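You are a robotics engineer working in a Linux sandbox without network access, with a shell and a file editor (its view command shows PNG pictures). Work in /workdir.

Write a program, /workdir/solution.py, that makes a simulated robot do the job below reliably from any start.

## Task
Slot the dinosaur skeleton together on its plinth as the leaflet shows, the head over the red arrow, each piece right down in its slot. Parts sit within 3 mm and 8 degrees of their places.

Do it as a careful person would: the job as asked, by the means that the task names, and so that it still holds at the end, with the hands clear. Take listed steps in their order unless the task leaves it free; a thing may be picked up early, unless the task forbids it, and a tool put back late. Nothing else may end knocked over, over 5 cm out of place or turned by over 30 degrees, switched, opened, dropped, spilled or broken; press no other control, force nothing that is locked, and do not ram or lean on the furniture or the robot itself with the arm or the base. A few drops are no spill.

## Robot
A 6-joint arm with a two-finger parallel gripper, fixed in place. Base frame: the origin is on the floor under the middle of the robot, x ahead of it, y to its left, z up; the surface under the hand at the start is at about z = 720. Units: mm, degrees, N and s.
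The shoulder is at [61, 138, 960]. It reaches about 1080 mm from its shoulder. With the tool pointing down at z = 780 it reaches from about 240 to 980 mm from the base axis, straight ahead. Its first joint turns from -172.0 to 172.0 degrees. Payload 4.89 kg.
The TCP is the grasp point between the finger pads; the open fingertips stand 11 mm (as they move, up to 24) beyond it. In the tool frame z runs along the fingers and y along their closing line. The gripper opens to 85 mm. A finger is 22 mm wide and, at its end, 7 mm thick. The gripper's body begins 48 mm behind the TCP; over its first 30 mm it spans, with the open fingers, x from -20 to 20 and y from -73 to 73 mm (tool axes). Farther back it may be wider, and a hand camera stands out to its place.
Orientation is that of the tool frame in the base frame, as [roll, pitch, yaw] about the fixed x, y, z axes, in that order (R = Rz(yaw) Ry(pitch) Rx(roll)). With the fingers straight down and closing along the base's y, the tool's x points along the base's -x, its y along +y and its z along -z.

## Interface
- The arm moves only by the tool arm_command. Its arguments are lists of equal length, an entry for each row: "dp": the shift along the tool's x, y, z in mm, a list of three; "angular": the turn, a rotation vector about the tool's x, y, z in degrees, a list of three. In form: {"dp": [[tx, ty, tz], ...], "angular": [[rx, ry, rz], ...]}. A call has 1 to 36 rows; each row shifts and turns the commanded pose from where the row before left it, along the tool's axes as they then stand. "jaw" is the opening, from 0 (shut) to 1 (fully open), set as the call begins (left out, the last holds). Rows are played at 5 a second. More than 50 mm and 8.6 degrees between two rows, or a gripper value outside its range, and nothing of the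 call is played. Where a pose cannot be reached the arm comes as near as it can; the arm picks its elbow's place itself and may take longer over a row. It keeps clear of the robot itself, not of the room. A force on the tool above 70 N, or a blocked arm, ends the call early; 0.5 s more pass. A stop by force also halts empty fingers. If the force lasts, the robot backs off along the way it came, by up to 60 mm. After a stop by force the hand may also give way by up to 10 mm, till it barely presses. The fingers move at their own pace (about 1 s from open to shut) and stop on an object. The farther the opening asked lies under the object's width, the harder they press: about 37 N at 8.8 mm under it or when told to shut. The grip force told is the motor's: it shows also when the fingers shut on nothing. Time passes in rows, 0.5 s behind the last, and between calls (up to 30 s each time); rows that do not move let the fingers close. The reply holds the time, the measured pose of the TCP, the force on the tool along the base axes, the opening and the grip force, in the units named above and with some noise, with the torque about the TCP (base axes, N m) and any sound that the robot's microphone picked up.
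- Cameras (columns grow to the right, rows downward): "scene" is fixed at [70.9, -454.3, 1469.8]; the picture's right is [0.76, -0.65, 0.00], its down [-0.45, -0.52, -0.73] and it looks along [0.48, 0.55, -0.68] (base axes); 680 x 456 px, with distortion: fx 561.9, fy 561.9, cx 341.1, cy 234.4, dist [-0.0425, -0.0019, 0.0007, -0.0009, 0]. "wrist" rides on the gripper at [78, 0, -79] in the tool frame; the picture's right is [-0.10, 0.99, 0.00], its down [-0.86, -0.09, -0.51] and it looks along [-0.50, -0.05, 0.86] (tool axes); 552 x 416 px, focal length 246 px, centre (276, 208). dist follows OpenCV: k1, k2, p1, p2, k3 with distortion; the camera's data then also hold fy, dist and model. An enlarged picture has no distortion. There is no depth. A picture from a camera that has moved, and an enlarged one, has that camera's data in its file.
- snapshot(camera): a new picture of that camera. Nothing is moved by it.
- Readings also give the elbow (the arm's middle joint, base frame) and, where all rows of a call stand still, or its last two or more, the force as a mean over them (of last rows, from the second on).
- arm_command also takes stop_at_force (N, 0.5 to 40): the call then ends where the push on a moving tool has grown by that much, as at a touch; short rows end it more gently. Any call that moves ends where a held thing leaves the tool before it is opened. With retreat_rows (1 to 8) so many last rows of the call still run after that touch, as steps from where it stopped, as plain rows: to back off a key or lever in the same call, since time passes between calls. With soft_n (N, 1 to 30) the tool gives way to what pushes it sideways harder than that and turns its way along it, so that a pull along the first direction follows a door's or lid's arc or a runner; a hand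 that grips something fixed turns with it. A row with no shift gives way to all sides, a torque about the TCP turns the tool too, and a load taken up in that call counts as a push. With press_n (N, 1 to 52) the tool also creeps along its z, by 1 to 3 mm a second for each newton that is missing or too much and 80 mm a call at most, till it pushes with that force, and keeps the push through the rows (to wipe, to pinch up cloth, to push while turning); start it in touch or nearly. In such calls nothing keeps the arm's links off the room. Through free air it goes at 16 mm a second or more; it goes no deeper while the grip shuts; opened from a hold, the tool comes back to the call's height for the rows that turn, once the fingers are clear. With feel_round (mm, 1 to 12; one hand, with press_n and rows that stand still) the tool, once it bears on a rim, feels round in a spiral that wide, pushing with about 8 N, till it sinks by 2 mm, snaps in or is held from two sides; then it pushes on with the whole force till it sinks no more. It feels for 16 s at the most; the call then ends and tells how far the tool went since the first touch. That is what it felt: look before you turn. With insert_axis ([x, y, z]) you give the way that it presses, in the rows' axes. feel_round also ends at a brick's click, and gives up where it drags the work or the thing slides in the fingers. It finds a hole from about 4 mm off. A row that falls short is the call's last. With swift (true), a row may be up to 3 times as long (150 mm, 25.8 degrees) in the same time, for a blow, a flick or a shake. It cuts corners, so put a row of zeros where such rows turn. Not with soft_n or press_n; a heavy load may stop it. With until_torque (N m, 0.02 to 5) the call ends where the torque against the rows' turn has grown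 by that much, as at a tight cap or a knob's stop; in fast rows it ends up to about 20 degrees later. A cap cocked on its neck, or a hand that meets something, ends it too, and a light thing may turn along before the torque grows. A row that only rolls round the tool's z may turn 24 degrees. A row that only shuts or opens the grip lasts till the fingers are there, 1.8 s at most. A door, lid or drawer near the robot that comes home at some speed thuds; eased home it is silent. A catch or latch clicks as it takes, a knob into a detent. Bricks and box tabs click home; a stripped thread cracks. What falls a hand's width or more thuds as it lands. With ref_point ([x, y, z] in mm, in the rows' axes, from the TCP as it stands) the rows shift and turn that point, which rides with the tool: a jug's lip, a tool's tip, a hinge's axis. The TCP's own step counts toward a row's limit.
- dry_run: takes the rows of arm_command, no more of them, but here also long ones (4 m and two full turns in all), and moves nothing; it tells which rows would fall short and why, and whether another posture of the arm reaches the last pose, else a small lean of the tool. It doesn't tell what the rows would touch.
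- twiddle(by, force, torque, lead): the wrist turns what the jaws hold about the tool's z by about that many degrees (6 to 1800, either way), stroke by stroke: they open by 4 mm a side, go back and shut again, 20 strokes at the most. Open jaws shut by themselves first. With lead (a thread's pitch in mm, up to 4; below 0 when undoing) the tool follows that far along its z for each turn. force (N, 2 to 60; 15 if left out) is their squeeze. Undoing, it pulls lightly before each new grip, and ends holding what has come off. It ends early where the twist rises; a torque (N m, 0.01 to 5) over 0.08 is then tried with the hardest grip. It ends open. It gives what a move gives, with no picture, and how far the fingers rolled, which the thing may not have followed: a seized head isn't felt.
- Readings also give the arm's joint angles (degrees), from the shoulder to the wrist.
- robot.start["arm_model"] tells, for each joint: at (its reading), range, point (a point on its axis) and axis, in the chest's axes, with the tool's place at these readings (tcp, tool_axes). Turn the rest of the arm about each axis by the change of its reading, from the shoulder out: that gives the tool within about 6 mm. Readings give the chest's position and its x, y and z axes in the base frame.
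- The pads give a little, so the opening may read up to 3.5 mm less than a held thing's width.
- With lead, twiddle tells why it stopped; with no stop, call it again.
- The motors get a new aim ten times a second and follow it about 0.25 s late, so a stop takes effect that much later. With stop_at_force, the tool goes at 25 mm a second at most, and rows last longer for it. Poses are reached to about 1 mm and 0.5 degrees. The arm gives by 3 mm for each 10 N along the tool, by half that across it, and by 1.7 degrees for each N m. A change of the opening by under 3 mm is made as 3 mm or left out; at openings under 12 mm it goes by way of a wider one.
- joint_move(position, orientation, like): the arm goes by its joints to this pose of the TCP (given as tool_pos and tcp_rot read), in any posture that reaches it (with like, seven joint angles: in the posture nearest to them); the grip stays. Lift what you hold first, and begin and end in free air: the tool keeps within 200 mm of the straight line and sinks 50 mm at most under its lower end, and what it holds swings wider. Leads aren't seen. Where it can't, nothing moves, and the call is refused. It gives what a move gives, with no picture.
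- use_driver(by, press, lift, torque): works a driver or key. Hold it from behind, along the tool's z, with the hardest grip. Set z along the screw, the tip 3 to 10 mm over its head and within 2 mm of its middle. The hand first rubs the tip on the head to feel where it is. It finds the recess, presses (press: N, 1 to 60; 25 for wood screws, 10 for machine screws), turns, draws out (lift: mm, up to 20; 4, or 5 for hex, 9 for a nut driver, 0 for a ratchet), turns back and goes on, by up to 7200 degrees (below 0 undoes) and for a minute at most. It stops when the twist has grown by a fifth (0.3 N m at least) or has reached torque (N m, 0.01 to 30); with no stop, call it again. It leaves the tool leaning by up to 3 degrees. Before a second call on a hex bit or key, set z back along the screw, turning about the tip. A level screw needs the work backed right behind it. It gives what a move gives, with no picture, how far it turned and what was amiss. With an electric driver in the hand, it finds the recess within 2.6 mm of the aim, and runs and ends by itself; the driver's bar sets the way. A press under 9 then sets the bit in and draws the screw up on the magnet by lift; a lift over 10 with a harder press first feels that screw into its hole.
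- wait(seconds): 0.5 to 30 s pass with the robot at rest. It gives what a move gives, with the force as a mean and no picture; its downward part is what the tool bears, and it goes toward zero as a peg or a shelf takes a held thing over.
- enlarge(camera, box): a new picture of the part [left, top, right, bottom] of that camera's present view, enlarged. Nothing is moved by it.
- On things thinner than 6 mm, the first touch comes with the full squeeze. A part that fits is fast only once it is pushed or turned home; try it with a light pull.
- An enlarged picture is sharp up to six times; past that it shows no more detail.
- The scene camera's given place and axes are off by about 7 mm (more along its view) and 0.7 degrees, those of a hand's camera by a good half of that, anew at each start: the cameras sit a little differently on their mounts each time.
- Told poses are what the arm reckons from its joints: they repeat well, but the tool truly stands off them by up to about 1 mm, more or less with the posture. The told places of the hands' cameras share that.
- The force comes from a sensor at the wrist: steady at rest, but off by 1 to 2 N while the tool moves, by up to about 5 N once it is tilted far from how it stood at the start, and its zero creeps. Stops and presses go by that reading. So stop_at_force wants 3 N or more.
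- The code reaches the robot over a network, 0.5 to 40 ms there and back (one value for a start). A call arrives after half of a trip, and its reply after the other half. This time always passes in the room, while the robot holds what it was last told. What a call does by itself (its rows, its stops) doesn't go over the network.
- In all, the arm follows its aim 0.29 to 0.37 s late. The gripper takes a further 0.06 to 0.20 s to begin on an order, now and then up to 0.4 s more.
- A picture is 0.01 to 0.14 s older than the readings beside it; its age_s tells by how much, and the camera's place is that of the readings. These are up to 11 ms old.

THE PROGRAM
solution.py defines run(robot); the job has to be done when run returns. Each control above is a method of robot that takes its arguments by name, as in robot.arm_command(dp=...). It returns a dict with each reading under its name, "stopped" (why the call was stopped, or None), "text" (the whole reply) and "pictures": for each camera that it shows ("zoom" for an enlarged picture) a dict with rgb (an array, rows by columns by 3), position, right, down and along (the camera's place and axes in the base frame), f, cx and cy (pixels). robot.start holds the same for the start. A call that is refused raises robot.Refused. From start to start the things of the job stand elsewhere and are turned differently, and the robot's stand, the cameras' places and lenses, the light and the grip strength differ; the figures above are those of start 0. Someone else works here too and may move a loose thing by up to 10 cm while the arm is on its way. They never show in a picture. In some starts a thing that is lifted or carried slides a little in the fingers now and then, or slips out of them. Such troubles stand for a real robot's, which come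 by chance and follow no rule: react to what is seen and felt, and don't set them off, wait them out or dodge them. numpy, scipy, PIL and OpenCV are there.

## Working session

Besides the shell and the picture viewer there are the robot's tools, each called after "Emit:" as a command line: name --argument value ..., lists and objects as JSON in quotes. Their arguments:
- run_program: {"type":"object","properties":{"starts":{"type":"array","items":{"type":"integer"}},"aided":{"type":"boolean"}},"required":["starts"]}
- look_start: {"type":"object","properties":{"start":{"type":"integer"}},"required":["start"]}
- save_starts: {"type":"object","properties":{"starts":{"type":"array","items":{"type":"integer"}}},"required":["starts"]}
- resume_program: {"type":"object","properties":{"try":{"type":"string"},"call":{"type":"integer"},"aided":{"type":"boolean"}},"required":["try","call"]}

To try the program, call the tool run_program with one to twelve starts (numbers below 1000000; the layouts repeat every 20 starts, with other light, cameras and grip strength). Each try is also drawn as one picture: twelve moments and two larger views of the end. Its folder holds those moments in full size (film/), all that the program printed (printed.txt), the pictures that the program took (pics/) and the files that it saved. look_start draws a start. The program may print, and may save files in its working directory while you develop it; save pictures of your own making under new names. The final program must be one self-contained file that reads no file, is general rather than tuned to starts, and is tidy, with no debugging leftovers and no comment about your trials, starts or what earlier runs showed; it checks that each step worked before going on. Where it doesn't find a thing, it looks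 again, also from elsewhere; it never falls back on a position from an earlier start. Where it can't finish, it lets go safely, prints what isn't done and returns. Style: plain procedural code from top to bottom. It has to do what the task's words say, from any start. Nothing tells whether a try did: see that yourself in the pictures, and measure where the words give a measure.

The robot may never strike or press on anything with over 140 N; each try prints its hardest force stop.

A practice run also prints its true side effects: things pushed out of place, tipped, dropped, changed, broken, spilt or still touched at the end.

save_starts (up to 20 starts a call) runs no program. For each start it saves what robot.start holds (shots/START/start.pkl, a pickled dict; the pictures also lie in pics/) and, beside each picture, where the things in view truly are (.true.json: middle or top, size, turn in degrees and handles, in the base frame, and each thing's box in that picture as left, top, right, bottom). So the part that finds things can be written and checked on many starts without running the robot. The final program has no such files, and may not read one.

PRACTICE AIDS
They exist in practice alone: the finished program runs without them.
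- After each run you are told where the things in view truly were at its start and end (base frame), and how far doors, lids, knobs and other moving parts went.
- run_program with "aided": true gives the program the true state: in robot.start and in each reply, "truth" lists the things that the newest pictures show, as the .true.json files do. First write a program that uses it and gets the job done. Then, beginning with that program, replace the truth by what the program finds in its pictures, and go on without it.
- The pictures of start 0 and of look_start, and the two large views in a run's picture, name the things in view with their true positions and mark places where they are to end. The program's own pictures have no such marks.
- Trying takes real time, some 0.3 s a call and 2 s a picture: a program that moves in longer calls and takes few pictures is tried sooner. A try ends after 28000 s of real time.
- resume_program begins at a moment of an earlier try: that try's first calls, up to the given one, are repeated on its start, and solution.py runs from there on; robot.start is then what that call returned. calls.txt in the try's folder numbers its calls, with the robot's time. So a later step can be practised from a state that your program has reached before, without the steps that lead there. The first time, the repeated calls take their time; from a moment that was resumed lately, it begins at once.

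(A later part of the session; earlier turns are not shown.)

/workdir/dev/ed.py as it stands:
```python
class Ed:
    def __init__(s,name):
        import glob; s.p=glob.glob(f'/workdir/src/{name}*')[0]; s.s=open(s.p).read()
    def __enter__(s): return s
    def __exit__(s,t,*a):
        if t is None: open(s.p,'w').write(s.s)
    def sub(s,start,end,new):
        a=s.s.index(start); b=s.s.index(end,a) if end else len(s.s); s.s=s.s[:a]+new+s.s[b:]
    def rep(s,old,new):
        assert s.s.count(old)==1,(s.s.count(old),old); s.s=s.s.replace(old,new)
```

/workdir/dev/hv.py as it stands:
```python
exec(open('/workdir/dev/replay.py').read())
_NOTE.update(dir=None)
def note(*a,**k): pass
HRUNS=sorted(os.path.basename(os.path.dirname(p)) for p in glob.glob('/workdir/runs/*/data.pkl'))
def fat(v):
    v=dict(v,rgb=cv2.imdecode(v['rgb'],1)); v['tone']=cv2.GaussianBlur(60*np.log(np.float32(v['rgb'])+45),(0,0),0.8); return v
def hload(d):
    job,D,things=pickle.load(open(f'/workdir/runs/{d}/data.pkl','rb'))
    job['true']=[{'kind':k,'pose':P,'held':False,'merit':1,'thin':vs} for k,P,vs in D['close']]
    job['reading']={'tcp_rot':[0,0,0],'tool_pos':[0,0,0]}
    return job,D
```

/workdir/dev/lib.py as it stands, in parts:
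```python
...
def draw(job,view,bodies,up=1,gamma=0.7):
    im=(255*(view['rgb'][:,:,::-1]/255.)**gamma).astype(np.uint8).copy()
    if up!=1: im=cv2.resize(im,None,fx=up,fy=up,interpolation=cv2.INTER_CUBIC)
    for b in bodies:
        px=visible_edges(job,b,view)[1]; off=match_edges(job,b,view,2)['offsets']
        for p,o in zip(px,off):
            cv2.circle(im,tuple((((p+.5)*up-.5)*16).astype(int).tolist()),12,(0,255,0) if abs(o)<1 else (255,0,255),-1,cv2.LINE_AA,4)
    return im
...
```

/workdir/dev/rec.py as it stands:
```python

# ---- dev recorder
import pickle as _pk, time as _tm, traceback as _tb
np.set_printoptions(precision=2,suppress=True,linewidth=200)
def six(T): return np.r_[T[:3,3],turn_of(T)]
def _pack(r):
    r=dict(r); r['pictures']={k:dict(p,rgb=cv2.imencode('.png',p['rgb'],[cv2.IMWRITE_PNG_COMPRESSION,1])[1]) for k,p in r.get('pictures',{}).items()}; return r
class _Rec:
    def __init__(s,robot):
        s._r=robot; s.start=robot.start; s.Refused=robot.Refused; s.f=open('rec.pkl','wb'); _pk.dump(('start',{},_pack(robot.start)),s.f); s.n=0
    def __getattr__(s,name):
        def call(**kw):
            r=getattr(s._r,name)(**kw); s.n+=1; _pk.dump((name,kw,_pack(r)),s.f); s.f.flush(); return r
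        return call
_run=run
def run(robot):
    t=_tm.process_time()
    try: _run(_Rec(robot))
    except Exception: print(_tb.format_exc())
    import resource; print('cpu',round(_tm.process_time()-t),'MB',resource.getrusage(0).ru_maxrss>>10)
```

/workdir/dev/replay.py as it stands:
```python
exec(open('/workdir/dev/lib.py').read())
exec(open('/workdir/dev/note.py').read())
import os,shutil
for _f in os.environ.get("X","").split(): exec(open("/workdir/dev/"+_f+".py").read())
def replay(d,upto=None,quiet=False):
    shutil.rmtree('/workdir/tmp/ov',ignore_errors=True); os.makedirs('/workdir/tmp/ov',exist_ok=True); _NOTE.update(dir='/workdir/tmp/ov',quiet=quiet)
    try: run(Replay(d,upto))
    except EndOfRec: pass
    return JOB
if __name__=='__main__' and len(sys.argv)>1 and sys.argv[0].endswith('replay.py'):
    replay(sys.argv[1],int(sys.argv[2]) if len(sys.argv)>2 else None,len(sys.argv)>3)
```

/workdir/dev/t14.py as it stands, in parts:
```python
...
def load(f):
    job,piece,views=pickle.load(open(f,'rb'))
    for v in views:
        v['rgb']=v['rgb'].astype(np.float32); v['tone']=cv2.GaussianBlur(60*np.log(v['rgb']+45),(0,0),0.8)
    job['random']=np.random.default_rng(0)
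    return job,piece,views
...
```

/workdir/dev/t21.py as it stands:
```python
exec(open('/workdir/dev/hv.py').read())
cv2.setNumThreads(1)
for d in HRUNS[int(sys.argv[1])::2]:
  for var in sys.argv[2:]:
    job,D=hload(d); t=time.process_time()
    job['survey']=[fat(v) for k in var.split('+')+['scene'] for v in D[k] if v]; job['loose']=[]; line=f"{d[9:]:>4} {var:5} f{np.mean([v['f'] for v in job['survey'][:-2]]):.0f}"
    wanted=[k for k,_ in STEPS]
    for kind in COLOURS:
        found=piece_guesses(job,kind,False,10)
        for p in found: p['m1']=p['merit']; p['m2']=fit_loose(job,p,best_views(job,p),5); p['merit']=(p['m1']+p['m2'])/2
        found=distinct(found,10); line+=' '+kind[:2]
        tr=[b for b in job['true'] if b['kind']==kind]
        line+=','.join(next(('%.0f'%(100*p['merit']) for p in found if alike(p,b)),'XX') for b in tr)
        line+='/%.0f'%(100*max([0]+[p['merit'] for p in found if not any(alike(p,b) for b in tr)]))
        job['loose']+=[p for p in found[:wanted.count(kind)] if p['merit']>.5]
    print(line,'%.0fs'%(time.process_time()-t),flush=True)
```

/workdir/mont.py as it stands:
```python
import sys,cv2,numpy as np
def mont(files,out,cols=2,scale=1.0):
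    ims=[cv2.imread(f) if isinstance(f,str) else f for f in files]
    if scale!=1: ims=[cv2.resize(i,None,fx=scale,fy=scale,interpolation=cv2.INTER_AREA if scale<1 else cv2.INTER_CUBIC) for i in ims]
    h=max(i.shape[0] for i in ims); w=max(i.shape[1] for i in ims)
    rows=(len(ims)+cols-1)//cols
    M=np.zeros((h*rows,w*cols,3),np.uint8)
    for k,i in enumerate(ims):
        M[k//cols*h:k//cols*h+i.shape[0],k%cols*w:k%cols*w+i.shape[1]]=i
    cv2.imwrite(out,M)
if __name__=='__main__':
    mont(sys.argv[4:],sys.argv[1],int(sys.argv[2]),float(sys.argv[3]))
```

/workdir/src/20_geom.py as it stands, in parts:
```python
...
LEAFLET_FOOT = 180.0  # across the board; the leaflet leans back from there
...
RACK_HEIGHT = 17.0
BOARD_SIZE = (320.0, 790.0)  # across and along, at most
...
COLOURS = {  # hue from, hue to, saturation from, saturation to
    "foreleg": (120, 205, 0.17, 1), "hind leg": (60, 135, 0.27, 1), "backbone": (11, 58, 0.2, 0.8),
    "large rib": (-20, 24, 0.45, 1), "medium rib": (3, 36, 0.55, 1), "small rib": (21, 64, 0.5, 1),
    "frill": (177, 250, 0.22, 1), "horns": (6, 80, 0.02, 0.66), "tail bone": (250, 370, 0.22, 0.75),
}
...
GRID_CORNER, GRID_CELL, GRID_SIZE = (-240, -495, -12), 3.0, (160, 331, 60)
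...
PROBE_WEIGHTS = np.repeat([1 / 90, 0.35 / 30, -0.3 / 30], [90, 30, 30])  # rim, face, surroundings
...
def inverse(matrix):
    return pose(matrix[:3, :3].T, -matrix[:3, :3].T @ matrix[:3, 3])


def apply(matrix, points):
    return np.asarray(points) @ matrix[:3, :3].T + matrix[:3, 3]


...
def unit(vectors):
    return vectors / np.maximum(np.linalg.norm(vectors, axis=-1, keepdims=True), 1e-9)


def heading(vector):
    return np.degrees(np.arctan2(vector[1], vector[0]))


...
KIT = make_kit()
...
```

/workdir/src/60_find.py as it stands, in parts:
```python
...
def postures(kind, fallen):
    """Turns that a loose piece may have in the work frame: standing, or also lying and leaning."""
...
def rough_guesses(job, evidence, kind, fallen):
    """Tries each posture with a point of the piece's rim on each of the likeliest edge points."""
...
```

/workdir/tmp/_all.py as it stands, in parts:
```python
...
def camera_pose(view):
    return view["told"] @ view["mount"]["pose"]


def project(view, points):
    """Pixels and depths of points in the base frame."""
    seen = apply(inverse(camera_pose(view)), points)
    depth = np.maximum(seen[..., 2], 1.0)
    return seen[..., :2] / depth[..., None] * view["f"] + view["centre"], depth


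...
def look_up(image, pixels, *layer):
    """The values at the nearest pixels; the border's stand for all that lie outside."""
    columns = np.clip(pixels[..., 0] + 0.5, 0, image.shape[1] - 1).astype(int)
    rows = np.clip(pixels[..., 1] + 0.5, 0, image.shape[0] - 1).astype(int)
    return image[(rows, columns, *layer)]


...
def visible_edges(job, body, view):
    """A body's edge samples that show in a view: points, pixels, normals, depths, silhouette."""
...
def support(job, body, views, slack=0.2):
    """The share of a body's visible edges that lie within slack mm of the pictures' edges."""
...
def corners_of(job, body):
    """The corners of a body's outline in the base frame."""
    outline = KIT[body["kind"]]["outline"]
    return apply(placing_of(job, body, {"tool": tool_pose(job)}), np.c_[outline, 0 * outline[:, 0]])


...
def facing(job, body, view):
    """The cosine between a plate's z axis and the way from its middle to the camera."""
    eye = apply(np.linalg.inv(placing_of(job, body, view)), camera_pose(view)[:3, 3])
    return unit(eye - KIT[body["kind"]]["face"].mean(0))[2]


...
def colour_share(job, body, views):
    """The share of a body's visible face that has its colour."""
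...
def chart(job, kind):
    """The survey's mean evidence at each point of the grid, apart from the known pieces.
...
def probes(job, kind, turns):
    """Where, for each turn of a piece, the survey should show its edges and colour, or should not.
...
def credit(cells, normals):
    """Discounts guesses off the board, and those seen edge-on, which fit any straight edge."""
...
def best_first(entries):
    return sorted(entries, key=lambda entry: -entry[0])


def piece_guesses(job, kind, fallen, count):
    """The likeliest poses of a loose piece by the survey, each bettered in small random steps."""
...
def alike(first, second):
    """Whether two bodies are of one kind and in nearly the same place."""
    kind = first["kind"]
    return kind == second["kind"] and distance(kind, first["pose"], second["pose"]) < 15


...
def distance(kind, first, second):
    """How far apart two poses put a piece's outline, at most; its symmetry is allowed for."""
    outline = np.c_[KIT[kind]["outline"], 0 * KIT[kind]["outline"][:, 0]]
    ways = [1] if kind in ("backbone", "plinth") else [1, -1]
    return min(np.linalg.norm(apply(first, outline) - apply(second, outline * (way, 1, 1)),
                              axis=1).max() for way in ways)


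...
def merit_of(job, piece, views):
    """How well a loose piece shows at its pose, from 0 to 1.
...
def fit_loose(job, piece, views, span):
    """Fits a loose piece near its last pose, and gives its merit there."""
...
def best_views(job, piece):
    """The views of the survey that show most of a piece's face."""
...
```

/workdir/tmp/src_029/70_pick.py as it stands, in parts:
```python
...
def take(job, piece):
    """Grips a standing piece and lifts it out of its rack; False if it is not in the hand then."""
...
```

```bash
cd /workdir && cat dev/lib.py; ls dev; cat dev/pics.py; cat dev/build.sh
```

```text
import glob,sys,pickle,json,time
sys.path.insert(0,'/workdir')
from mont import mont
_src=''.join(open(f).read() for f in sorted(glob.glob(__import__('os').environ.get('SRC','/workdir/src')+'/*.py')))
open('/workdir/tmp/_all.py','w').write(_src)
exec(compile(_src,'/workdir/tmp/_all.py','exec'))
np.set_printoptions(precision=2,suppress=True,linewidth=200)
NAMES={'hind leg piece':'hind leg','foreleg piece':'foreleg','neck frill':'frill','horn piece':'horns','dinosaur plinth':'plinth'}
def draw(job,view,bodies,up=1,gamma=0.7):
    im=(255*(view['rgb'][:,:,::-1]/255.)**gamma).astype(np.uint8).copy()
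    if up!=1: im=cv2.resize(im,None,fx=up,fy=up,interpolation=cv2.INTER_CUBIC)
    for b in bodies:
        px=visible_edges(job,b,view)[1]; off=match_edges(job,b,view,2)['offsets']
        for p,o in zip(px,off):
            cv2.circle(im,tuple((((p+.5)*up-.5)*16).astype(int).tolist()),12,(0,255,0) if abs(o)<1 else (255,0,255),-1,cv2.LINE_AA,4)
    return im
def six(T): return np.r_[T[:3,3],turn_of(T)]
def upright_at(p,yaw): return shift(*p)@turn(yaw*Z)@turn(90*X)
def load_rec(d):
    out=[]; f=open(f'/workdir/runs/{d}/rec.pkl','rb')
    while True:
        try: out.append(pickle.load(f))
        except EOFError: return out
def unpack(r):
    r=dict(r); r['pictures']={k:dict(p,rgb=cv2.imdecode(p['rgb'],1)) for k,p in r.get('pictures',{}).items()}; return r
class EndOfRec(Exception): pass
class Replay:
    Refused=KeyError
    def __init__(s,d,upto=None):
        s.f=open(f'/workdir/runs/{d}/rec.pkl','rb'); s.start=unpack(pickle.load(s.f)[2]); s.n=0; s.upto=upto or 10**6
    def __getattr__(s,name):
        def call(**kw):
            s.n+=1
            if s.n>s.upto: raise EndOfRec
            try: r=pickle.load(s.f)
            except EOFError: raise EndOfRec
            if r[0]!=name: print('DIVERGED at',s.n,name,r[0]); raise EndOfRec
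            return unpack(r[2])
        return call
def truth_bodies(things,scale):
    out=[]
    for o in things:
        k=NAMES.get(o['name'],o['name'])
        if k not in KIT: continue
        if k=='plinth': T=shift(*o['centre'])@turn(o['yaw']*Z)
        else:
            mid=(KIT[k]['low']+KIT[k]['high'])/2*scale
            T=upright_at(o['centre'],o['yaw']+(0 if k=='backbone' else -90))@shift(-mid[0],-mid[1],0)
        out.append({'kind':k,'pose':T})
    return out
base0.py
bb.npy
bb0.py
bb1.npy
build.sh
cal0.npy
col.py
dr.py
ed.py
ev.py
halves.pkl
hv.py
ik.py
lib.py
lint.py
mem.py
mkmodels.py
note.py
outl.pkl
outl.py
outl2.py
ov.sh
pf.py
pics.py
plinth0.py
prof.py
rec.py
replay.py
resume.sh
rr.py
score.py
state.py
survey0.py
sv.py
t1.py
t10.py
t11.py
t12.py
t13.py
t14.py
t15.py
t16.py
t17.py
t18.py
t19.py
t2.py
t20.py
t21.py
t3.py
t4.py
t5.py
t6.py
t7.py
t8.py
t9.py
tr.py
vis0.py
x0.py
x1.py
x2.py
x3.py
x4.py
x5.py
x6.py
# pics.py RUN:call,call ... -> tmp/m.png
import sys,pickle,cv2,numpy as np
ims=[]
for a in sys.argv[1:]:
    d,ns=a.split(':'); ns=list(map(int,ns.split(','))); f=open(f'/workdir/runs/{d}/rec.pkl','rb'); got={}
    for n in range(max(ns)+1):
        name,kw,r=pickle.load(f)
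        if n in ns and r.get('pictures'):
            im=cv2.imdecode(list(r['pictures'].values())[0]['rgb'],1)[:,:,::-1]; im=(255*(cv2.resize(im,(552,416))/255.)**0.75).astype(np.uint8)
            cv2.putText(im,f'{d} {n}',(4,14),0,0.5,(0,255,255),1); got[n]=im
    ims+=[got[n] for n in ns if n in got]
while len(ims)%3 and len(ims)>3: ims.append(0*ims[0])
cv2.imwrite('/workdir/tmp/m.png',np.vstack([np.hstack(ims[i:i+3]) for i in range(0,len(ims),3)]))
#!/bin/bash
cd /workdir
if [ "$1" = final ]; then cat src/*.py | grep -v '#D$' > solution.py
else cat src/*.py dev/note.py "$@" dev/rec.py > solution.py; fi
python3 -m py_compile solution.py
python3 dev/lint.py "$1"
```

```bash
cd /workdir && cat > dev/t22.py <<'E'
exec(open('/workdir/dev/hv.py').read())
cv2.setNumThreads(1)
ims=[]
for a in sys.argv[1:]:
    s,kind=a.split(':'); d=[r for r in HRUNS if r.endswith('start'+s)][0]
    job,D=hload(d); job['survey']=[fat(v) for k in ('whole','scene') for v in D[k] if v]
    order=list(COLOURS); job['loose']=[b for b in job['true'] if order.index(b['kind'])<order.index(kind)]
    ev=chart(job,kind)
    for b in [b for b in job['true'] if b['kind']==kind]:
        vs=[fat(v) for v in b['thin']]; mc=fit_loose(job,b,vs,4)
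        P=inverse(job['work'])@b['pose']; off,ch=probes(job,kind,P[None,:3,:3]); o=(P[:3,3]-GRID_CORNER)/GRID_CELL
        val=ev.take((np.round(off+o).astype(int)@ev.strides[:3])+ch,mode='wrap')[0]
        bv=best_views(job,b); c=dict(b); m=fit_loose(job,c,bv,5)
        print(a,'close %.2f'%mc,'at',P[:3,3],'yaw %.0f'%heading(P[:3,2]),'rim %.0f col %.0f sur %.0f tot %.0f'%(val[:90].mean(),val[90:120].mean(),val[120:].mean(),val@PROBE_WEIGHTS),'credit',credit((o+off[0].mean(0))[None],P[None,:3,2]),'fit %.2f sup %.2f col %.2f'%(m,support(job,c,bv,.5),colour_share(job,c,bv)))
        ims+=[cv2.resize(draw(job,v,[]),(368,277)) for v in vs[:1]]+[cv2.resize(draw(job,v,[c]),(368,277)) for v in bv[:3]]
cv2.imwrite('/workdir/tmp/m.png',np.vstack([np.hstack(ims[i:i+4]) for i in range(0,len(ims),4)]))
E
python3 dev/t22.py 118:horns 130:horns 30:backbone "130:large rib"
```

```text
118:horns close 0.94 at [ -49.64 -244.45    2.96] yaw -90 rim 39 col 82 sur 78 tot 45 credit [1.] fit 0.75 sup 0.85 col 0.89
130:horns close 0.93 at [ -49.97 -246.83    1.22] yaw -90 rim 40 col 78 sur 77 tot 44 credit [1.] fit 0.80 sup 0.88 col 0.97
30:backbone close 0.88 at [114.78  47.06  31.09] yaw -0 rim 37 col 87 sur 73 tot 46 credit [1.] fit 0.73 sup 0.73 col 0.99
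130:large rib close 0.98 at [-47.01 247.02   2.1 ] yaw 90 rim 47 col 88 sur 38 tot 66 credit [1.] fit 0.91 sup 0.91 col 0.99
130:large rib close 0.97 at [ -47.98 -344.19    2.03] yaw -90 rim 26 col 64 sur 29 tot 40 credit [1.] fit 0.61 sup 0.61 col 0.75
```

View /workdir/tmp/m.png

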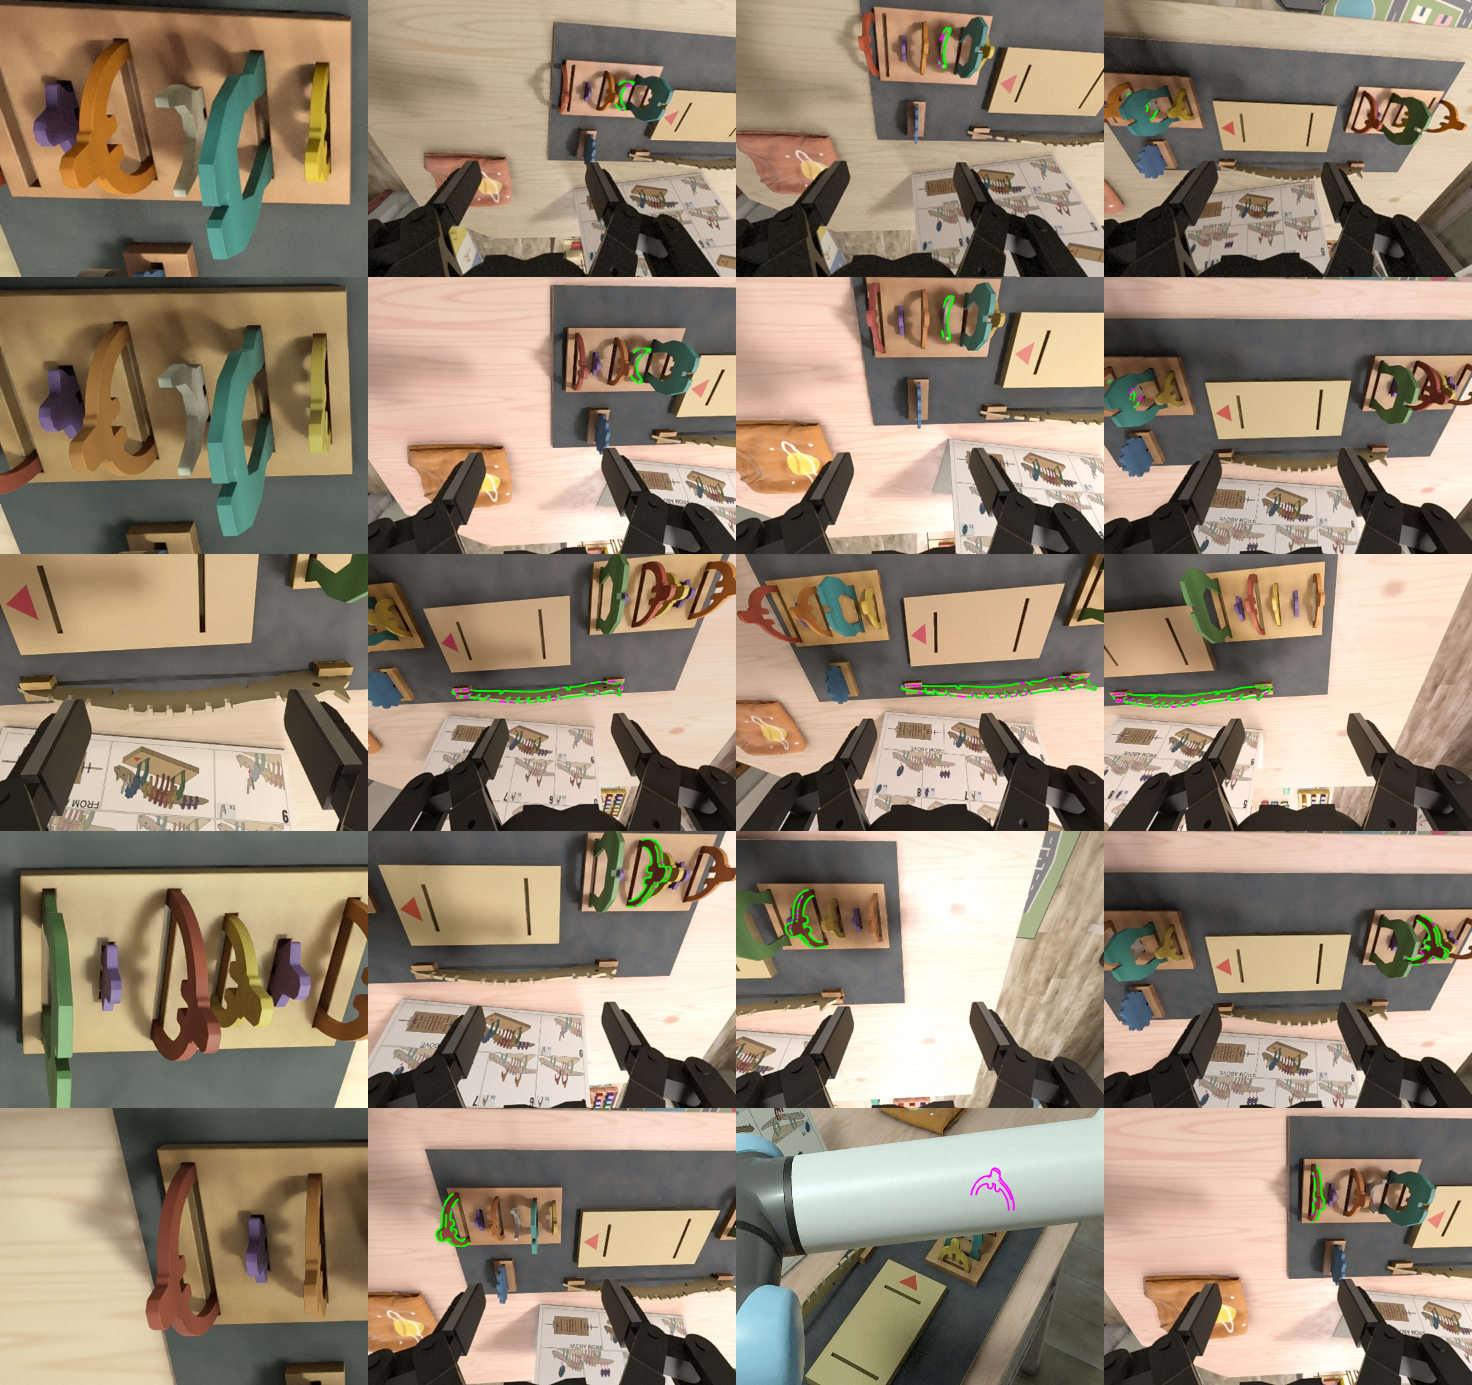

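```bash
cd /workdir && cat > dev/t23.py <<'E'
exec(open('/workdir/dev/hv.py').read())
cv2.setNumThreads(1)
for a in sys.argv[1:]:
    s,kind=a.split(':'); d=[r for r in HRUNS if r.endswith('start'+s)][0]
    job,D=hload(d); job['survey']=[fat(v) for k in ('whole','scene') for v in D[k] if v]
    order=list(COLOURS); job['loose']=[b for b in job['true'] if order.index(b['kind'])<order.index(kind)]
    tr=[b for b in job['true'] if b['kind']==kind]
    print(a,[ (apply(inverse(job['work']),b['pose'][:3,3]).round(), round(heading((inverse(job['work'])@b['pose'])[:3,2]))) for b in tr])
    for p in piece_guesses(job,kind,False,10):
        m1=p['merit']; m2=fit_loose(job,p,best_views(job,p),5); P=inverse(job['work'])@p['pose']
        print('   %.2f %.2f'%(m1,m2),P[:3,3].round(),round(heading(P[:3,2])),'TRUE' if any(alike(p,b) for b in tr) else '')
E
(python3 dev/t23.py 118:horns 130:horns 30:backbone > tmp/a.txt &  python3 dev/t23.py "130:large rib" "130:tail bone" "30:small rib" > tmp/b.txt; wait); cat tmp/a.txt tmp/b.txt
```

```text
118:horns [(array([ -49., -244.,    2.]), -90)]
   0.62 0.34 [  78. -298.   -6.] -81 
   0.58 0.52 [253. -65.   0.] 0 
   0.56 0.50 [248. -50.   3.] 6 
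   0.55 0.54 [256. -77.   3.] -1 
   0.54 0.40 [  81. -305.   -4.] 90 
   0.53 0.36 [-222.  -65.    0.] 15 
   0.53 0.25 [  98. -290.    1.] -75 
   0.53 0.60 [205. 104.  -1.] -35 
   0.53 0.31 [  60. -294.    1.] -73 
   0.53 0.43 [-220. -131.   -5.] 25 
130:horns [(array([ -50., -247.,    2.]), -90)]
   0.54 0.33 [  64. -307.   -5.] 49 
   0.53 0.41 [ -95. -215.    3.] -50 
   0.53 0.37 [ -85. -204.    4.] 106 
   0.53 0.35 [  69. -291.   -1.] 82 
   0.51 0.29 [ 100. -293.   -0.] -77 
   0.51 0.44 [ -99. -276.    0.] -53 
   0.50 0.40 [-215.  -72.   -3.] -37 
   0.50 0.42 [ -44. -205.    7.] 90 
   0.50 0.40 [ -95. -251.   -4.] -56 
   0.49 0.38 [-91. 331.   3.] -50 
30:backbone [(array([115.,  47.,  31.]), 0)]
   0.52 0.34 [168.  42.  37.] 157 
   0.52 0.34 [173.   7.  35.] 155 
   0.50 0.34 [155.  15.  27.] 154 
   0.49 0.48 [112.  65.  25.] -179 
   0.49 0.56 [115.  53.  31.] 179 
   0.48 0.49 [116.  38.  28.] 178 
   0.48 0.74 [115.  47.  31.] 0 TRUE
   0.48 0.32 [153.  35.  36.] -33 
   0.48 0.30 [146.  21.  32.] -29 
   0.47 0.29 [156.  -5.  34.] -26 
130:large rib [(array([-48., 246.,   2.]), 90), (array([ -49., -344.,    2.]), -90)]
   0.69 0.91 [-47. 247.   2.] -90 TRUE
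   0.46 0.23 [239. -99.   8.] -23 
   0.45 0.22 [243. -94.   4.] -20 
   0.45 0.40 [ -52. -268.   -2.] 68 
   0.44 0.45 [ -43. -281.   -5.] -93 
   0.44 0.23 [ -47. -201.   -3.] 44 
   0.44 0.35 [-53. 305.   5.] 41 
   0.43 0.18 [ 240. -122.   -6.] -9 
   0.42 0.23 [234. -27.   5.] -37 
   0.42 0.28 [ -46. -224.   -2.] 47 
130:tail bone [(array([-47., 312.,   2.]), -90), (array([-47., 214.,   2.]), -90), (array([ -49., -311.,    2.]), -90)]
   0.64 0.37 [-49. 303.   8.] 75 
   0.63 0.37 [-47. 213.  -1.] 83 TRUE
   0.59 0.52 [ -48. -311.    2.] -90 TRUE
   0.53 0.24 [-59. 308.  -5.] 33 
   0.52 0.13 [-110. -245.   -1.] -20 
   0.52 0.28 [ -98. -258.    4.] -54 
   0.49 0.25 [ -65. -309.   -2.] 46 
   0.49 0.18 [  72. -303.   -1.] 53 
   0.48 0.18 [-32. 233.   1.] 24 
   0.47 0.36 [ 227. -150.    6.] -7 
30:small rib [(array([-48., 279.,   2.]), -90), (array([ -49., -181.,    2.]), -90)]
   0.57 0.83 [ -47. -182.    3.] -89 TRUE
   0.55 0.54 [ 238. -134.    5.] -9 
   0.52 0.28 [-52. 256.  -5.] 28 
   0.52 0.45 [-46. 282.   3.] 50 
   0.52 0.40 [ -55. -193.    1.] 44 
   0.52 0.58 [ 220. -135.    4.] 26 
   0.50 0.52 [ 216. -144.    2.] 51 
   0.50 0.45 [-48. 277.   1.] 74 TRUE
   0.49 0.40 [-40. 261.   5.] 55 
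   0.49 0.30 [ -50. -212.   -2.] 26 
```

```bash
cd /workdir && cp -r src tmp/src_053pre && python3 - <<'E'
import sys; sys.path.insert(0,'dev')
from ed import Ed
with Ed('60') as e:
    e.rep('''            pixels = project(view, points)[0]
            clear = np.float32(look_up(mask, pixels))[..., None]
''','''            pixels = project(view, points)[0]
            sight = unit(camera_pose(view)[:3, 3] - points)
            clear = np.float32(look_up(mask, pixels) * sight[..., 2] ** POWER)[..., None]
''')
    e.rep("total / (seen + 0.7)","total / (seen + DAMP)")
    e.rep('''def probes(job, kind, turns):''','''POWER, DAMP = 3, 0.2
def probes(job, kind, turns, fallen):''')
    e.rep('''    rim = shape["edges"][shape["edges"][:, 1, 2] == 0]
    rim, face = rim[np.random.default_rng(0).permutation(len(rim))[:90]], shape["face"][:30]
''','''    rim, face = shape["edges"][shape["edges"][:, 1, 2] == 0], shape["face"]
    if not fallen and kind != "backbone":
        rim, face = rim[rim[:, 0, 1] > RACK_HEIGHT - 3], face[face[:, 1] > RACK_HEIGHT - 3]
    rim, face = rim[np.random.default_rng(0).permutation(len(rim))[:90]], face[:30]
''')
    e.rep("*probes(job, kind, turns))","*probes(job, kind, turns, fallen))")
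    e.rep("probes(job, kind, tried)","probes(job, kind, tried, fallen)")
E
cat > dev/t24.py <<'E'
exec(open('/workdir/dev/hv.py').read())
cv2.setNumThreads(1)
for d in [r for s in sys.argv[1].split(',') for r in HRUNS if r.endswith('start'+s)]:
  for var in sys.argv[2:]:
    views,code=var.split(':',1); exec(code)
    job,D=hload(d); t=time.process_time()
    job['survey']=[fat(v) for k in views.split('+') for v in D[k] if v]; line=f"{d[9:]:>4} {var:28}"
    order=list(COLOURS)
    for kind in order[2:]:
        job['loose']=[b for b in job['true'] if order.index(b['kind'])<order.index(kind)]
        found=piece_guesses(job,kind,False,20); line+=' '+kind[:2]
        tr=[b for b in job['true'] if b['kind']==kind]
        near=lambda p,b: distance(kind,p['pose'],b['pose'])<8
        line+=','.join(next(('%.0f'%(100*p['merit'])+('#%d'%k if k>=len(tr) else '') for k,p in enumerate(found) if near(p,b)),'XX') for b in tr)
        line+='/%.0f'%(100*max([0]+[p['merit'] for p in found if not any(near(p,b) for b in tr)]))
    print(line,'%.0fs'%(time.process_time()-t),flush=True)
E
V="whole+scene:POWER,DAMP=0,.7 whole+scene:POWER,DAMP=3,.2 whole+scene:POWER,DAMP=6,.2 half+scene:POWER,DAMP=3,.2 half+mid+scene:POWER,DAMP=3,.2"
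(python3 dev/t24.py 30 $V > tmp/a.txt 2>&1 &  python3 dev/t24.py 130 $V > tmp/b.txt 2>&1; wait); cat tmp/a.txt tmp/b.txt
```

```text
  30 whole+scene:POWER,DAMP=0,.7  ba48#6/52 la69,59/47 me59,XX/53 smXX,62/58 fr71/46 ho57#5/63 taXX,77,XX/76 34s
  30 whole+scene:POWER,DAMP=3,.2  ba47#5/52 la73,59/51 me59,XX/59 smXX,58#3/60 fr72/50 ho68/62 taXX,86,XX/84 35s
  30 whole+scene:POWER,DAMP=6,.2  ba42#12/45 la69,55/52 me55#5,XX/59 smXX,XX/59 fr70/51 ho69/64 taXX,84,XX/84 36s
  30 half+scene:POWER,DAMP=3,.2   ba44#3/47 la62,53/42 me55,XX/53 smXX,50#5/57 fr59/43 ho60/58 taXX,75,XX/72 48s
  30 half+mid+scene:POWER,DAMP=3,.2 ba47#5/52 la65,59/44 me51#6,XX/55 smXX,XX/57 fr73/48 ho63/60 taXX,XX,XX/77 70s
 130 whole+scene:POWER,DAMP=0,.7  ba48#4/52 la69,XX/47 me58,XX/51 sm58,59/54 fr64/53 hoXX/57 taXX,73,XX/77 34s
 130 whole+scene:POWER,DAMP=3,.2  baXX/55 la72,48#8/53 me60,47#19/57 sm62,59#2/60 fr69/55 ho56#10/64 taXX,81,XX/84 34s
 130 whole+scene:POWER,DAMP=6,.2  baXX/48 la69,51#7/55 me56,49#8/54 sm60,57#3/61 fr66/50 ho55#8/64 taXX,78,XX/85 35s
 130 half+scene:POWER,DAMP=3,.2   baXX/52 la65,50/43 me63,XX/50 sm55,52#3/55 fr54/43 hoXX/67 taXX,74,XX/71 46s
 130 half+mid+scene:POWER,DAMP=3,.2 ba49#3/52 la67,58/46 me58,46#11/53 sm54#3,52#4/56 fr66/50 ho54#14/70 taXX,75,XX/76 68s
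```

```bash
cd /workdir && ls shots | wc -l && ls shots/100 shots/100/pics && python3 - <<'E'
import json,glob,numpy as np,collections
R=collections.defaultdict(list)
for d in glob.glob('shots/*'):
    th=[]
    for f in glob.glob(d+'/**/*.true.json',recursive=True):
        t=json.load(open(f)); th+= t['things'] if isinstance(t,dict) else t
    pl=[o for o in th if 'plinth' in o['name']]
    if not pl: continue
    for o in th:
        if 'yaw' in o: R[o['name']].append((o['yaw']-pl[0]['yaw']+45)%90-45)
for k,v in R.items(): print(k,len(v),np.min(v),np.max(v))
E
grep -h "moved\|someone\|Someone" runs/*/printed.txt | sort | uniq -c | head
```

```text
80
shots/100:
pics
start.pkl

shots/100/pics:
000_scene.json
000_scene.png
000_scene.true.json
000_wrist.json
000_wrist.png
000_wrist.true.json
hind leg piece 106 0.0 0.0
foreleg piece 106 0.0 0.0
backbone 106 -11.0 11.0
small rib 212 -1.0 0.0
medium rib 212 -3.0 1.0
large rib 212 -11.0 6.0
tail bone 314 -2.0 2.0
neck frill 106 -1.0 0.0
horn piece 106 -3.0 0.0
dinosaur plinth 106 0.0 0.0
black work board 106 0.0 0.0
leaflet 4 -8.0 -6.0
```

```bash
cd /workdir && python3 - <<'E'
import sys; sys.path.insert(0,'dev')
from ed import Ed
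with Ed('60') as e:
    e.sub('def postures(','def rough_guesses(','''def postures(kind, fallen):
    """Turns that a loose piece may have in the work frame: square in a rack, or any at all."""
    random, count = np.random.default_rng(0), 20000
    if fallen:
        angles = random.uniform(-180, 180, (count, 3))
        angles[::2, 1] = random.normal(0, 18, count // 2) + random.choice([0, 180], count // 2)
        level = slice(None) if kind == "backbone" else slice(1, None, 4)
        angles[level, 2] *= 0.04
        angles[1::20, 1:] = 90, 0
    else:
        angles = [(90 * quarter + random.normal(), 90, 0) for quarter in range(200)]
    return Rotation.from_euler("ZXZ", angles, degrees=True).as_matrix()


''')
    e.rep("* (1 if fallen else Y)","* (1 if fallen else Y / 10)")
    e.rep("def chart(job, kind):","def chart(job, kind, fallen):")
    e.rep("chart(job, kind), job","chart(job, kind, fallen), job")
    e.rep('''/ (seen + DAMP)
''','''/ (seen + DAMP)
    if not fallen:
        evidence[inset_of(job, points) < 0] = 0
''')
    e.rep('''def uncovered(''','''def inset_of(job, points):
    """How far points lie within the board's edges."""
    return (np.array(BOARD_SIZE) / 2 - abs(apply(inverse(job["work"]), points)[..., :2])).min(-1)


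def uncovered(''')
with Ed('70') as e:
    e.rep('''(np.array(BOARD_SIZE) / 2 - abs(apply(inverse(job["work"]), ground)[..., :2])).min(2)''','inset_of(job, ground)')
E
sed -n '/^def postures/,/^def rough/p' src/60_find.py | tail -5
V="whole+scene:POWER,DAMP=0,.7 whole+scene:POWER,DAMP=2,.3 whole+scene:POWER,DAMP=4,.2 half+scene:POWER,DAMP=2,.3  mid+scene:POWER,DAMP=2,.3 whole:POWER,DAMP=2,.3"
(python3 dev/t24.py 30 $V > tmp/a.txt 2>&1 &  python3 dev/t24.py 130 $V > tmp/b.txt 2>&1; wait); cat tmp/a.txt tmp/b.txt
```

```text
        angles = [(90 * quarter + random.normal(), 90, 0) for quarter in range(200)]
    return Rotation.from_euler("ZXZ", angles, degrees=True).as_matrix()


def rough_guesses(job, evidence, kind, fallen):
  30 whole+scene:POWER,DAMP=0,.7  ba48#1/50 la71,58/47 me59,44#2/47 sm48,62/47 fr71/31 ho57/55 ta70,77,67/38 31s
  30 whole+scene:POWER,DAMP=2,.3  ba46#2/48 la73,59/45 me60,47#2/51 sm49#3,61/52 fr72/32 ho64/61 ta74,84,75/42 32s
  30 whole+scene:POWER,DAMP=4,.2  ba46#2/47 la72,58/46 me59,47#4/51 sm49#5,60/53 fr73/30 ho68/64 ta74,85,77/59 33s
  30 half+scene:POWER,DAMP=2,.3   ba40#5/47 la62,52/33 me53,35#14/49 sm43#7,51/53 fr57/32 ho59/54 ta66,74,64/44 42s
  30 mid+scene:POWER,DAMP=2,.3    ba43#3/48 la69,53/37 me51,42#6/50 sm46#4,57/55 fr66/37 ho59/58 ta70,76,64/50 31s
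  30 whole:POWER,DAMP=2,.3        ba49#1/52 la70,66/48 me55,52/51 sm46#13,59/50 fr82/34 ho68/64 ta72,81,77/54 24s
 130 whole+scene:POWER,DAMP=0,.7  ba47#3/52 la69,41#3/47 me60,43#2/44 sm59,61/45 fr65/27 ho48#5/54 ta69,74,66/40 31s
 130 whole+scene:POWER,DAMP=2,.3  ba47#3/52 la70,47/47 me61,47/47 sm61,62/52 fr67/30 ho54#3/62 ta72,79,72/42 32s
 130 whole+scene:POWER,DAMP=4,.2  ba45#4/50 la70,51/48 me60,49/48 sm62,60/54 fr68/47 ho56#4/66 ta73,80,76/41 33s
 130 half+scene:POWER,DAMP=2,.3   ba43#6/51 la64,46/34 me62,41#2/43 sm54,52/47 fr52/38 ho48#8/63 ta66,74,63/46 41s
 130 mid+scene:POWER,DAMP=2,.3    baXX/53 la70,50/38 me59,45#2/48 sm56,60/53 fr62/44 ho54#2/65 ta70,74,67/37 30s
 130 whole:POWER,DAMP=2,.3        baXX/51 la69,55/50 me53,52/49 sm58,55/51 fr78/33 ho55#4/63 ta70,76,73/43 24s
```

```bash
cd /workdir && python3 - <<'E'
import sys; sys.path.insert(0,'dev')
from ed import Ed
with Ed('60') as e:
    e.rep('''            sight = unit(camera_pose(view)[:3, 3] - points)
            clear = np.float32(look_up(mask, pixels) * sight[..., 2] ** POWER)[..., None]
''','''            clear = np.float32(look_up(mask, pixels))[..., None]
''')
    e.rep("total / (seen + DAMP)","total / (seen + 0.7)")
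    e.rep("POWER, DAMP = 3, 0.2\n","")
    e.rep("tuple(middles[k, :2] // 8), [])","(*middles[k, :2] // 8, axes[0, 2] > 0), [])")
    e.rep("best_first(group)[:6 if fallen else 3]","best_first(group)[:3]")
    e.rep('''else 0.5
        shown''','''else 0.2
        shown''')
    e.rep('''piece["merit"] > 0.55]''','''piece["merit"] > 0.5]''')
    e.sub('def merit_of(','def fit_loose(','''def merit_of(job, piece, views):
    """How well a loose piece shows at its pose, from 0 to 1.

    Its edges count for less where it lacks its colour, is seen edge-on, is mostly hidden or is off
    the board; for nothing where it can only be a drawing on the leaflet or a part of the skeleton.
    """
    corners = corners_of(job, piece)
    across, _, height = apply(inverse(job["work"]), corners).min(0)
    if across > LEAFLET_FOOT and height > 10 or any(alike(piece, body) for body in job["skeleton"]):
        return 0.0
    openness = np.mean([abs(facing(job, piece, view)) for view in views])
    shown = max(len(visible_edges(job, piece, view)[0]) for view in views)
    factors = (0.6 + colour_share(job, piece, views), 0.6 + 2 * openness,
               3 * shown / len(KIT[piece["kind"]]["edges"]),
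               0.88 + (inset_of(job, corners.mean(0)) > 0))
    return support(job, piece, views, 0.5) * np.minimum(factors, 1).prod()


''')
    e.rep('''    There is a channel for the edges along each tangent, and a last one for the colour of this kind.
''','''    There is a channel for the edges along each tangent, and a last one for the colour of this kind.
    Only a fallen piece is looked for off the board.
''')
E
sed -i "s/D\[k\] if v\]; job\['loose'\]/D[k] if v]; job['loose']/" dev/t21.py
(python3 dev/t21.py 0 whole > tmp/a.txt 2>&1 &  python3 dev/t21.py 1 whole > tmp/b.txt 2>&1; wait); cat tmp/a.txt tmp/b.txt
```

```text
  30 whole f209 fo80/33 hi87/33 ba60/52 la80,76/48 me71,64/45 sm56,72/44 fr71/32 ho65/48 ta76,69,66/33 54s
 118 whole f204 fo80/42 hi89/28 ba73/64 la81,60/49 me80,74/49 sm79,62/44 fr74/32 ho63/51 ta74,66,69/30 56s
 127 whole f231 fo85/43 hi87/32 ba80/63 la89,85/48 me78,80/43 sm71,64/45 fr86/41 ho69/48 ta74,77,75/34 54s
 131 whole f239 fo69/43 hi80/31 baXX/51 la78,71/60 me80,69/48 sm64,59/46 fr74/31 ho66/56 ta66,71,68/37 56s
 113 whole f210 fo87/35 hi83/30 ba69/64 la76,66/57 me77,75/52 sm81,83/40 fr72/44 ho76/50 ta74,75,71/32 53s
 124 whole f229 fo91/33 hi90/28 baXX/55 la88,87/52 me80,84/45 sm64,75/49 fr80/40 ho75/59 ta68,74,72/40 57s
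 130 whole f248 fo76/37 hi85/36 ba62/49 la80,51/50 me73,65/45 sm68,73/45 fr75/29 ho63/49 ta78,56,59/40 54s
  32 whole f231 fo90/38 hi92/33 baXX/53 la86,84/56 me80,78/52 sm75,78/51 fr82/35 ho78/54 ta74,75,76/39 56s
```

```bash
cd /workdir && grep -n "DONE" runs/046_start34/notes.txt | tail -5; awk '/DONE/{c++} c>=11' runs/046_start34/notes.txt | grep -v "plinth\|route\|plan\|seen\|touch\|joint" | cut -c1-130 | head -120
```

```text
259:439 DONE
294:493 DONE
402:672 DONE
489:814 DONE
554:975 DONE
493 DONE
497 inspect tail bone 0.63 0.94 [-49.38 308.27 1.48 90.02 0.51 -0.08]
503 grip 5.60 19.70 [-0.10 0.50 0.30] [-0.55 0.05 -0.80 -0.00 0.20 0.32]
504   up 5.60 [0.30 -0.30 -1.00] False
505 lift 5.60 [-0.37 152.48 168.13] 
511   enter [0.06 16.72 -0.11] [-0.28 0.60 0.23] -0.14 
513     bb [-0.14 -0.70 0.09] [-0.15 -1.88 -0.94] [0.91 0.26]
513   push [-0.31 17.66 -0.60] [-0.28 0.60 0.23] -0.42 
516     bb [-0.61 -1.19 0.14] [-0.62 -0.99 -1.26] [0.92 0.27]
516   push [-0.02 16.66 -0.49] [0.44 3.10 -1.45] 0.11 
519     bb [-1.61 -0.49 0.13] [-1.64 2.24 -1.35] [0.92 0.27]
519   push [-0.09 15.00 0.90] [-0.70 0.18 0.98] 1.08 
522     bb [-0.70 -1.47 0.06] [-0.72 -0.48 -2.13] [0.86 0.29]
522   push [-0.18 13.83 0.51] [0.03 -0.20 0.30] 0.41 
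525     bb [-0.94 -0.95 0.08] [-0.95 0.05 -1.47] [0.88 0.28]
525   push [-0.14 11.90 0.96] [-1.02 0.49 -0.09] 0.42 
528     bb [-1.24 -0.50 0.06] [-1.25 1.03 -1.66] [0.93 0.28]
528   push [-0.00 11.01 0.55] [-0.42 0.50 -0.15] 0.61 
531     bb [-1.23 -0.92 0.19] [-1.24 0.88 -1.20] [0.92 0.28]
531   push [-0.11 10.37 0.64] [-0.82 0.70 -0.10] 0.72 
534     bb [-1.44 -0.88 0.26] [-1.46 1.28 -0.94] [0.92 0.28]
534   push [-0.36 9.61 0.77] [-0.55 -0.11 0.46] 0.85 
537     bb [-1.36 -0.63 0.15] [-1.38 1.44 -1.13] [0.93 0.28]
537   push [-0.01 8.53 0.44] [-0.32 -0.02 0.74] 0.83 
540     bb [-1.48 -0.81 0.19] [-1.54 3.00 -1.24] [0.93 0.30]
540   push [-0.46 8.25 0.80] [-0.62 1.71 -0.80] 1.49 
543     bb [-0.96 -0.57 -0.04] [-1.05 4.35 -1.32] [0.93 0.27]
543   push [-0.16 7.68 0.69] [-0.84 0.17 0.60] 1.91 
546     bb [-1.51 -0.41 0.01] [-1.72 7.52 -1.02] [0.93 0.29]
546   push [-0.48 7.63 0.79] [-0.39 2.49 -1.64] 3.06 
549     bb [-0.48 -1.31 0.01] [-0.77 7.97 -1.31] [0.91 0.28]
549   push [-0.25 7.95 0.40] [-0.24 0.47 0.56] 3.57 
552     bb [-1.21 -0.85 0.11] [-1.60 9.92 -1.41] [0.89 0.29]
552   push [-0.19 7.84 0.72] [0.36 2.30 -1.38] 4.14 
555     bb [-0.74 -1.08 -0.03] [-1.13 9.64 -1.90] [0.91 0.31]
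555   push [-0.32 7.50 0.29] [-0.18 3.43 -1.65] 4.12 
558     bb [-1.00 -0.85 0.03] [-1.52 11.49 -2.23] [0.81 0.29]
558   push [-0.17 7.67 0.45] [0.62 2.88 -2.14] 4.74 
561     bb [-1.02 -1.03 0.23] [-1.65 12.65 -1.25] [0.92 0.23]
561   push [-0.35 7.83 0.65] [0.82 3.25 -1.51] 5.25 
564     bb [-0.25 -0.93 0.04] [-0.92 13.15 -1.44] [0.91 0.27]
564   push [-0.37 7.69 0.29] [0.39 3.19 -1.86] 5.40 
567     bb [-0.86 -1.17 0.02] [-1.65 14.11 -1.18] [0.87 0.26]
567   push [-0.40 8.09 0.59] [0.45 3.23 -1.13] 5.86 
570     bb [-0.94 -0.47 0.10] [-1.85 15.97 -1.15] [0.92 0.24]
570   push [-0.24 7.61 0.67] [-0.48 0.58 0.22] 6.31 
578     bb [1.90 0.82 0.01] [1.42 12.85 0.01] [0.86 0.89]
578 BACK [1.42 12.85 0.01] [1.90 0.82 0.01] 0.16
578   leg [0.10 -0.23 -1.83] [0.58 4.03 -0.00] [0.92 0.82]
581   regrip 5.60 [-0.50 0.30 -0.40]
583   entered [0.06 4.42 7.70] [-1.20 -3.70 2.40] 
584   reseat [0.56 1.62 -0.80] [-3.10 0.80 14.40] 
586   centred [0.16 1.32 -0.70] [0.30 3.20 4.50]
592     bb [-2.24 0.35 0.21] [-2.24 0.26 -0.17] [0.92 0.90]
592 BACK [-2.24 0.26 -0.17] [-2.24 0.35 0.21] -0.03
592   leg [-0.01 -0.33 -2.45] [0.23 0.12 0.00] [0.89 0.93]
595   regrip 5.60 [0.60 0.70 0.00]
595   entered [0.04 3.04 -0.47] [0.60 0.70 0.00] 
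596   reseat [0.54 1.24 -0.77] [0.60 5.40 10.50] 
598   centred [-0.26 0.44 -0.67] [1.90 4.10 3.80]
604     bb [0.18 -0.86 0.34] [0.18 -0.13 0.01] [0.83 0.90]
604 BACK [0.18 -0.13 0.01] [0.18 -0.86 0.34] -1.08
607 CHECK tail bone [-0.07 9.62 0.62] [-1.81 0.60 0.85] [0.93 0.89]
610   regrip 5.60 [-0.60 0.20 -0.90]
616     bb [-1.24 2.02 -0.07] [-1.24 1.71 0.01] [0.89 0.26]
616   push [0.03 10.90 1.06] [-1.06 1.40 -0.48] -0.08 
619     bb [-1.30 0.86 0.02] [-1.48 8.27 0.38] [0.93 0.48]
619   push [-0.16 10.89 0.77] [-0.15 2.39 -1.67] 2.86 
622     bb [-2.07 0.45 -0.18] [-2.76 14.85 -0.10] [0.85 0.34]
622   push [-0.04 10.64 1.39] [0.03 4.82 -3.06] 5.53 
625     bb [0.46 0.86 -0.12] [-0.97 21.55 -0.15] [0.88 0.32]
625   push [-0.02 10.00 0.08] [-0.40 3.80 -2.57] 7.92 
628     bb [-0.42 1.57 0.05] [-2.61 27.17 0.52] [0.92 0.28]
628   push [-0.46 8.88 0.32] [-0.27 5.13 -3.76] 9.80 
631     bb [0.54 0.90 -0.07] [-1.14 23.31 0.04] [0.89 0.27]
631   push [-0.16 2.47 -0.44] [0.20 3.86 -2.79] 8.58 
634     bb [-1.43 2.12 -0.07] [-3.70 28.12 1.17] [0.92 0.20]
634   push [-0.39 1.64 -0.56] [-0.62 9.06 -4.14] 9.96 
637     bb [0.74 1.80 -0.00] [-4.19 39.93 1.77] [0.19 0.22]
637   push [-0.70 1.48 -0.16] [0.77 5.91 -1.26] 14.58 
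640     bb [3.68 2.35 0.09] [-5.89 55.08 0.88] [0.41 0.22]
640   push [-0.49 3.94 -4.49] [-0.07 4.59 0.86] 20.15 
643     bb [2.12 2.68 -0.04] [-11.70 65.58 2.06] [0.35 0.25]
643   push [-0.51 3.80 -4.53] [-1.31 4.28 1.61] 24.03 
646     bb [1.30 2.30 -0.07] [-17.79 75.57 1.38] [0.43 0.27]
646   push [-1.36 5.62 -2.66] [-0.67 4.00 2.45] 27.98 
649     bb [2.56 3.28 0.03] [-15.97 75.55 0.91] [0.40 0.27]
649   push [0.30 2.49 -2.97] [-1.44 12.20 3.88] 27.60 
656     bb [3.81 6.41 -0.11] [-8.46 65.62 5.26] [0.35 0.35]
658     bb [-4.25 63.20 0.20] [0.75 24.79 -0.11] [0.31 0.48]
662 inspect tail bone 0.63 0.93 [-0.22 144.00 80.62 87.13 0.73 -1.19]
665     bb [-0.78 24.89 0.04] [-2.83 49.46 -2.98] [0.27 0.51]
670     bb [-2.13 27.21 0.32] [-4.05 50.87 -3.55] [0.25 0.50]
672     bb [7.85 47.31 -1.41] [17.88 -6.60 -3.95] [0.29 0.55]
672 DONE
676 inspect frill 0.84 0.93 [84.35 -283.75 1.30 1.33 127.12 127.06]
682 grip 5.60 19.80 [-0.30 0.40 -1.10] [-0.19 0.02 0.55 -0.10 -0.20 -0.05]
683   up 5.60 [0.10 -0.40 -0.80] False
684 lift 5.60 [-23.42 -79.54 247.03] 
707 inhand [0.80 0.91] [-0.23 1.01 -0.85 0.45 -0.13 -0.21]
709 down [0.02 0.31 -0.26] [-0.05 -0.03 0.19] [0.00 0.20 -0.30]
716     bb [1.28 45.05 -0.02] [4.84 12.59 1.73] [0.28 0.45]
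718     bb [3.52 10.67 -0.05] [3.22 20.17 0.05] [0.90 0.76]
718 BACK [3.22 20.17 0.05] [3.52 10.67 -0.05] 0.07
718   leg [0.15 -0.20 0.51] [0.54 3.35 -0.00] [0.89 0.90]
721   regrip 6.00 [-0.10 0.10 -0.60]
723   entered [0.53 1.00 13.40] [0.10 -2.30 0.70] stopped in row 12: the force on the tool changed b
724   reseat [0.73 0.20 -0.10] [-1.80 -1.30 14.40] 
726   centred [0.23 0.70 -0.00] [1.80 0.30 2.30]
732     bb [-0.69 2.50 -0.21] [-0.55 8.89 0.00] [0.33 0.53]
734     bb [-0.55 11.13 -0.01] [-0.56 12.64 0.10] [0.86 0.82]
734 BACK [-0.56 12.64 0.10] [-0.55 11.13 -0.01] 0.03
734   leg [0.20 -0.26 -3.67] [0.54 3.10 -0.00] [0.85 0.85]
737   regrip 5.60 [-0.50 0.30 -0.10]
739   entered [0.60 3.81 8.56] [-0.20 -5.50 2.60] 
740   reseat [0.70 1.61 -1.14] [-1.10 1.10 13.80] 
742   centred [0.20 0.21 -1.14] [0.10 2.40 4.50]
748     bb [-2.56 1.91 -0.01] [-2.48 6.87 0.17] [0.91 0.82]
748 BACK [-2.56 1.91 -0.01] [-2.48 6.87 0.17] -0.29
748   leg [0.01 -0.33 -2.66] [0.10 -0.24 0.00] [0.85 0.92]
```

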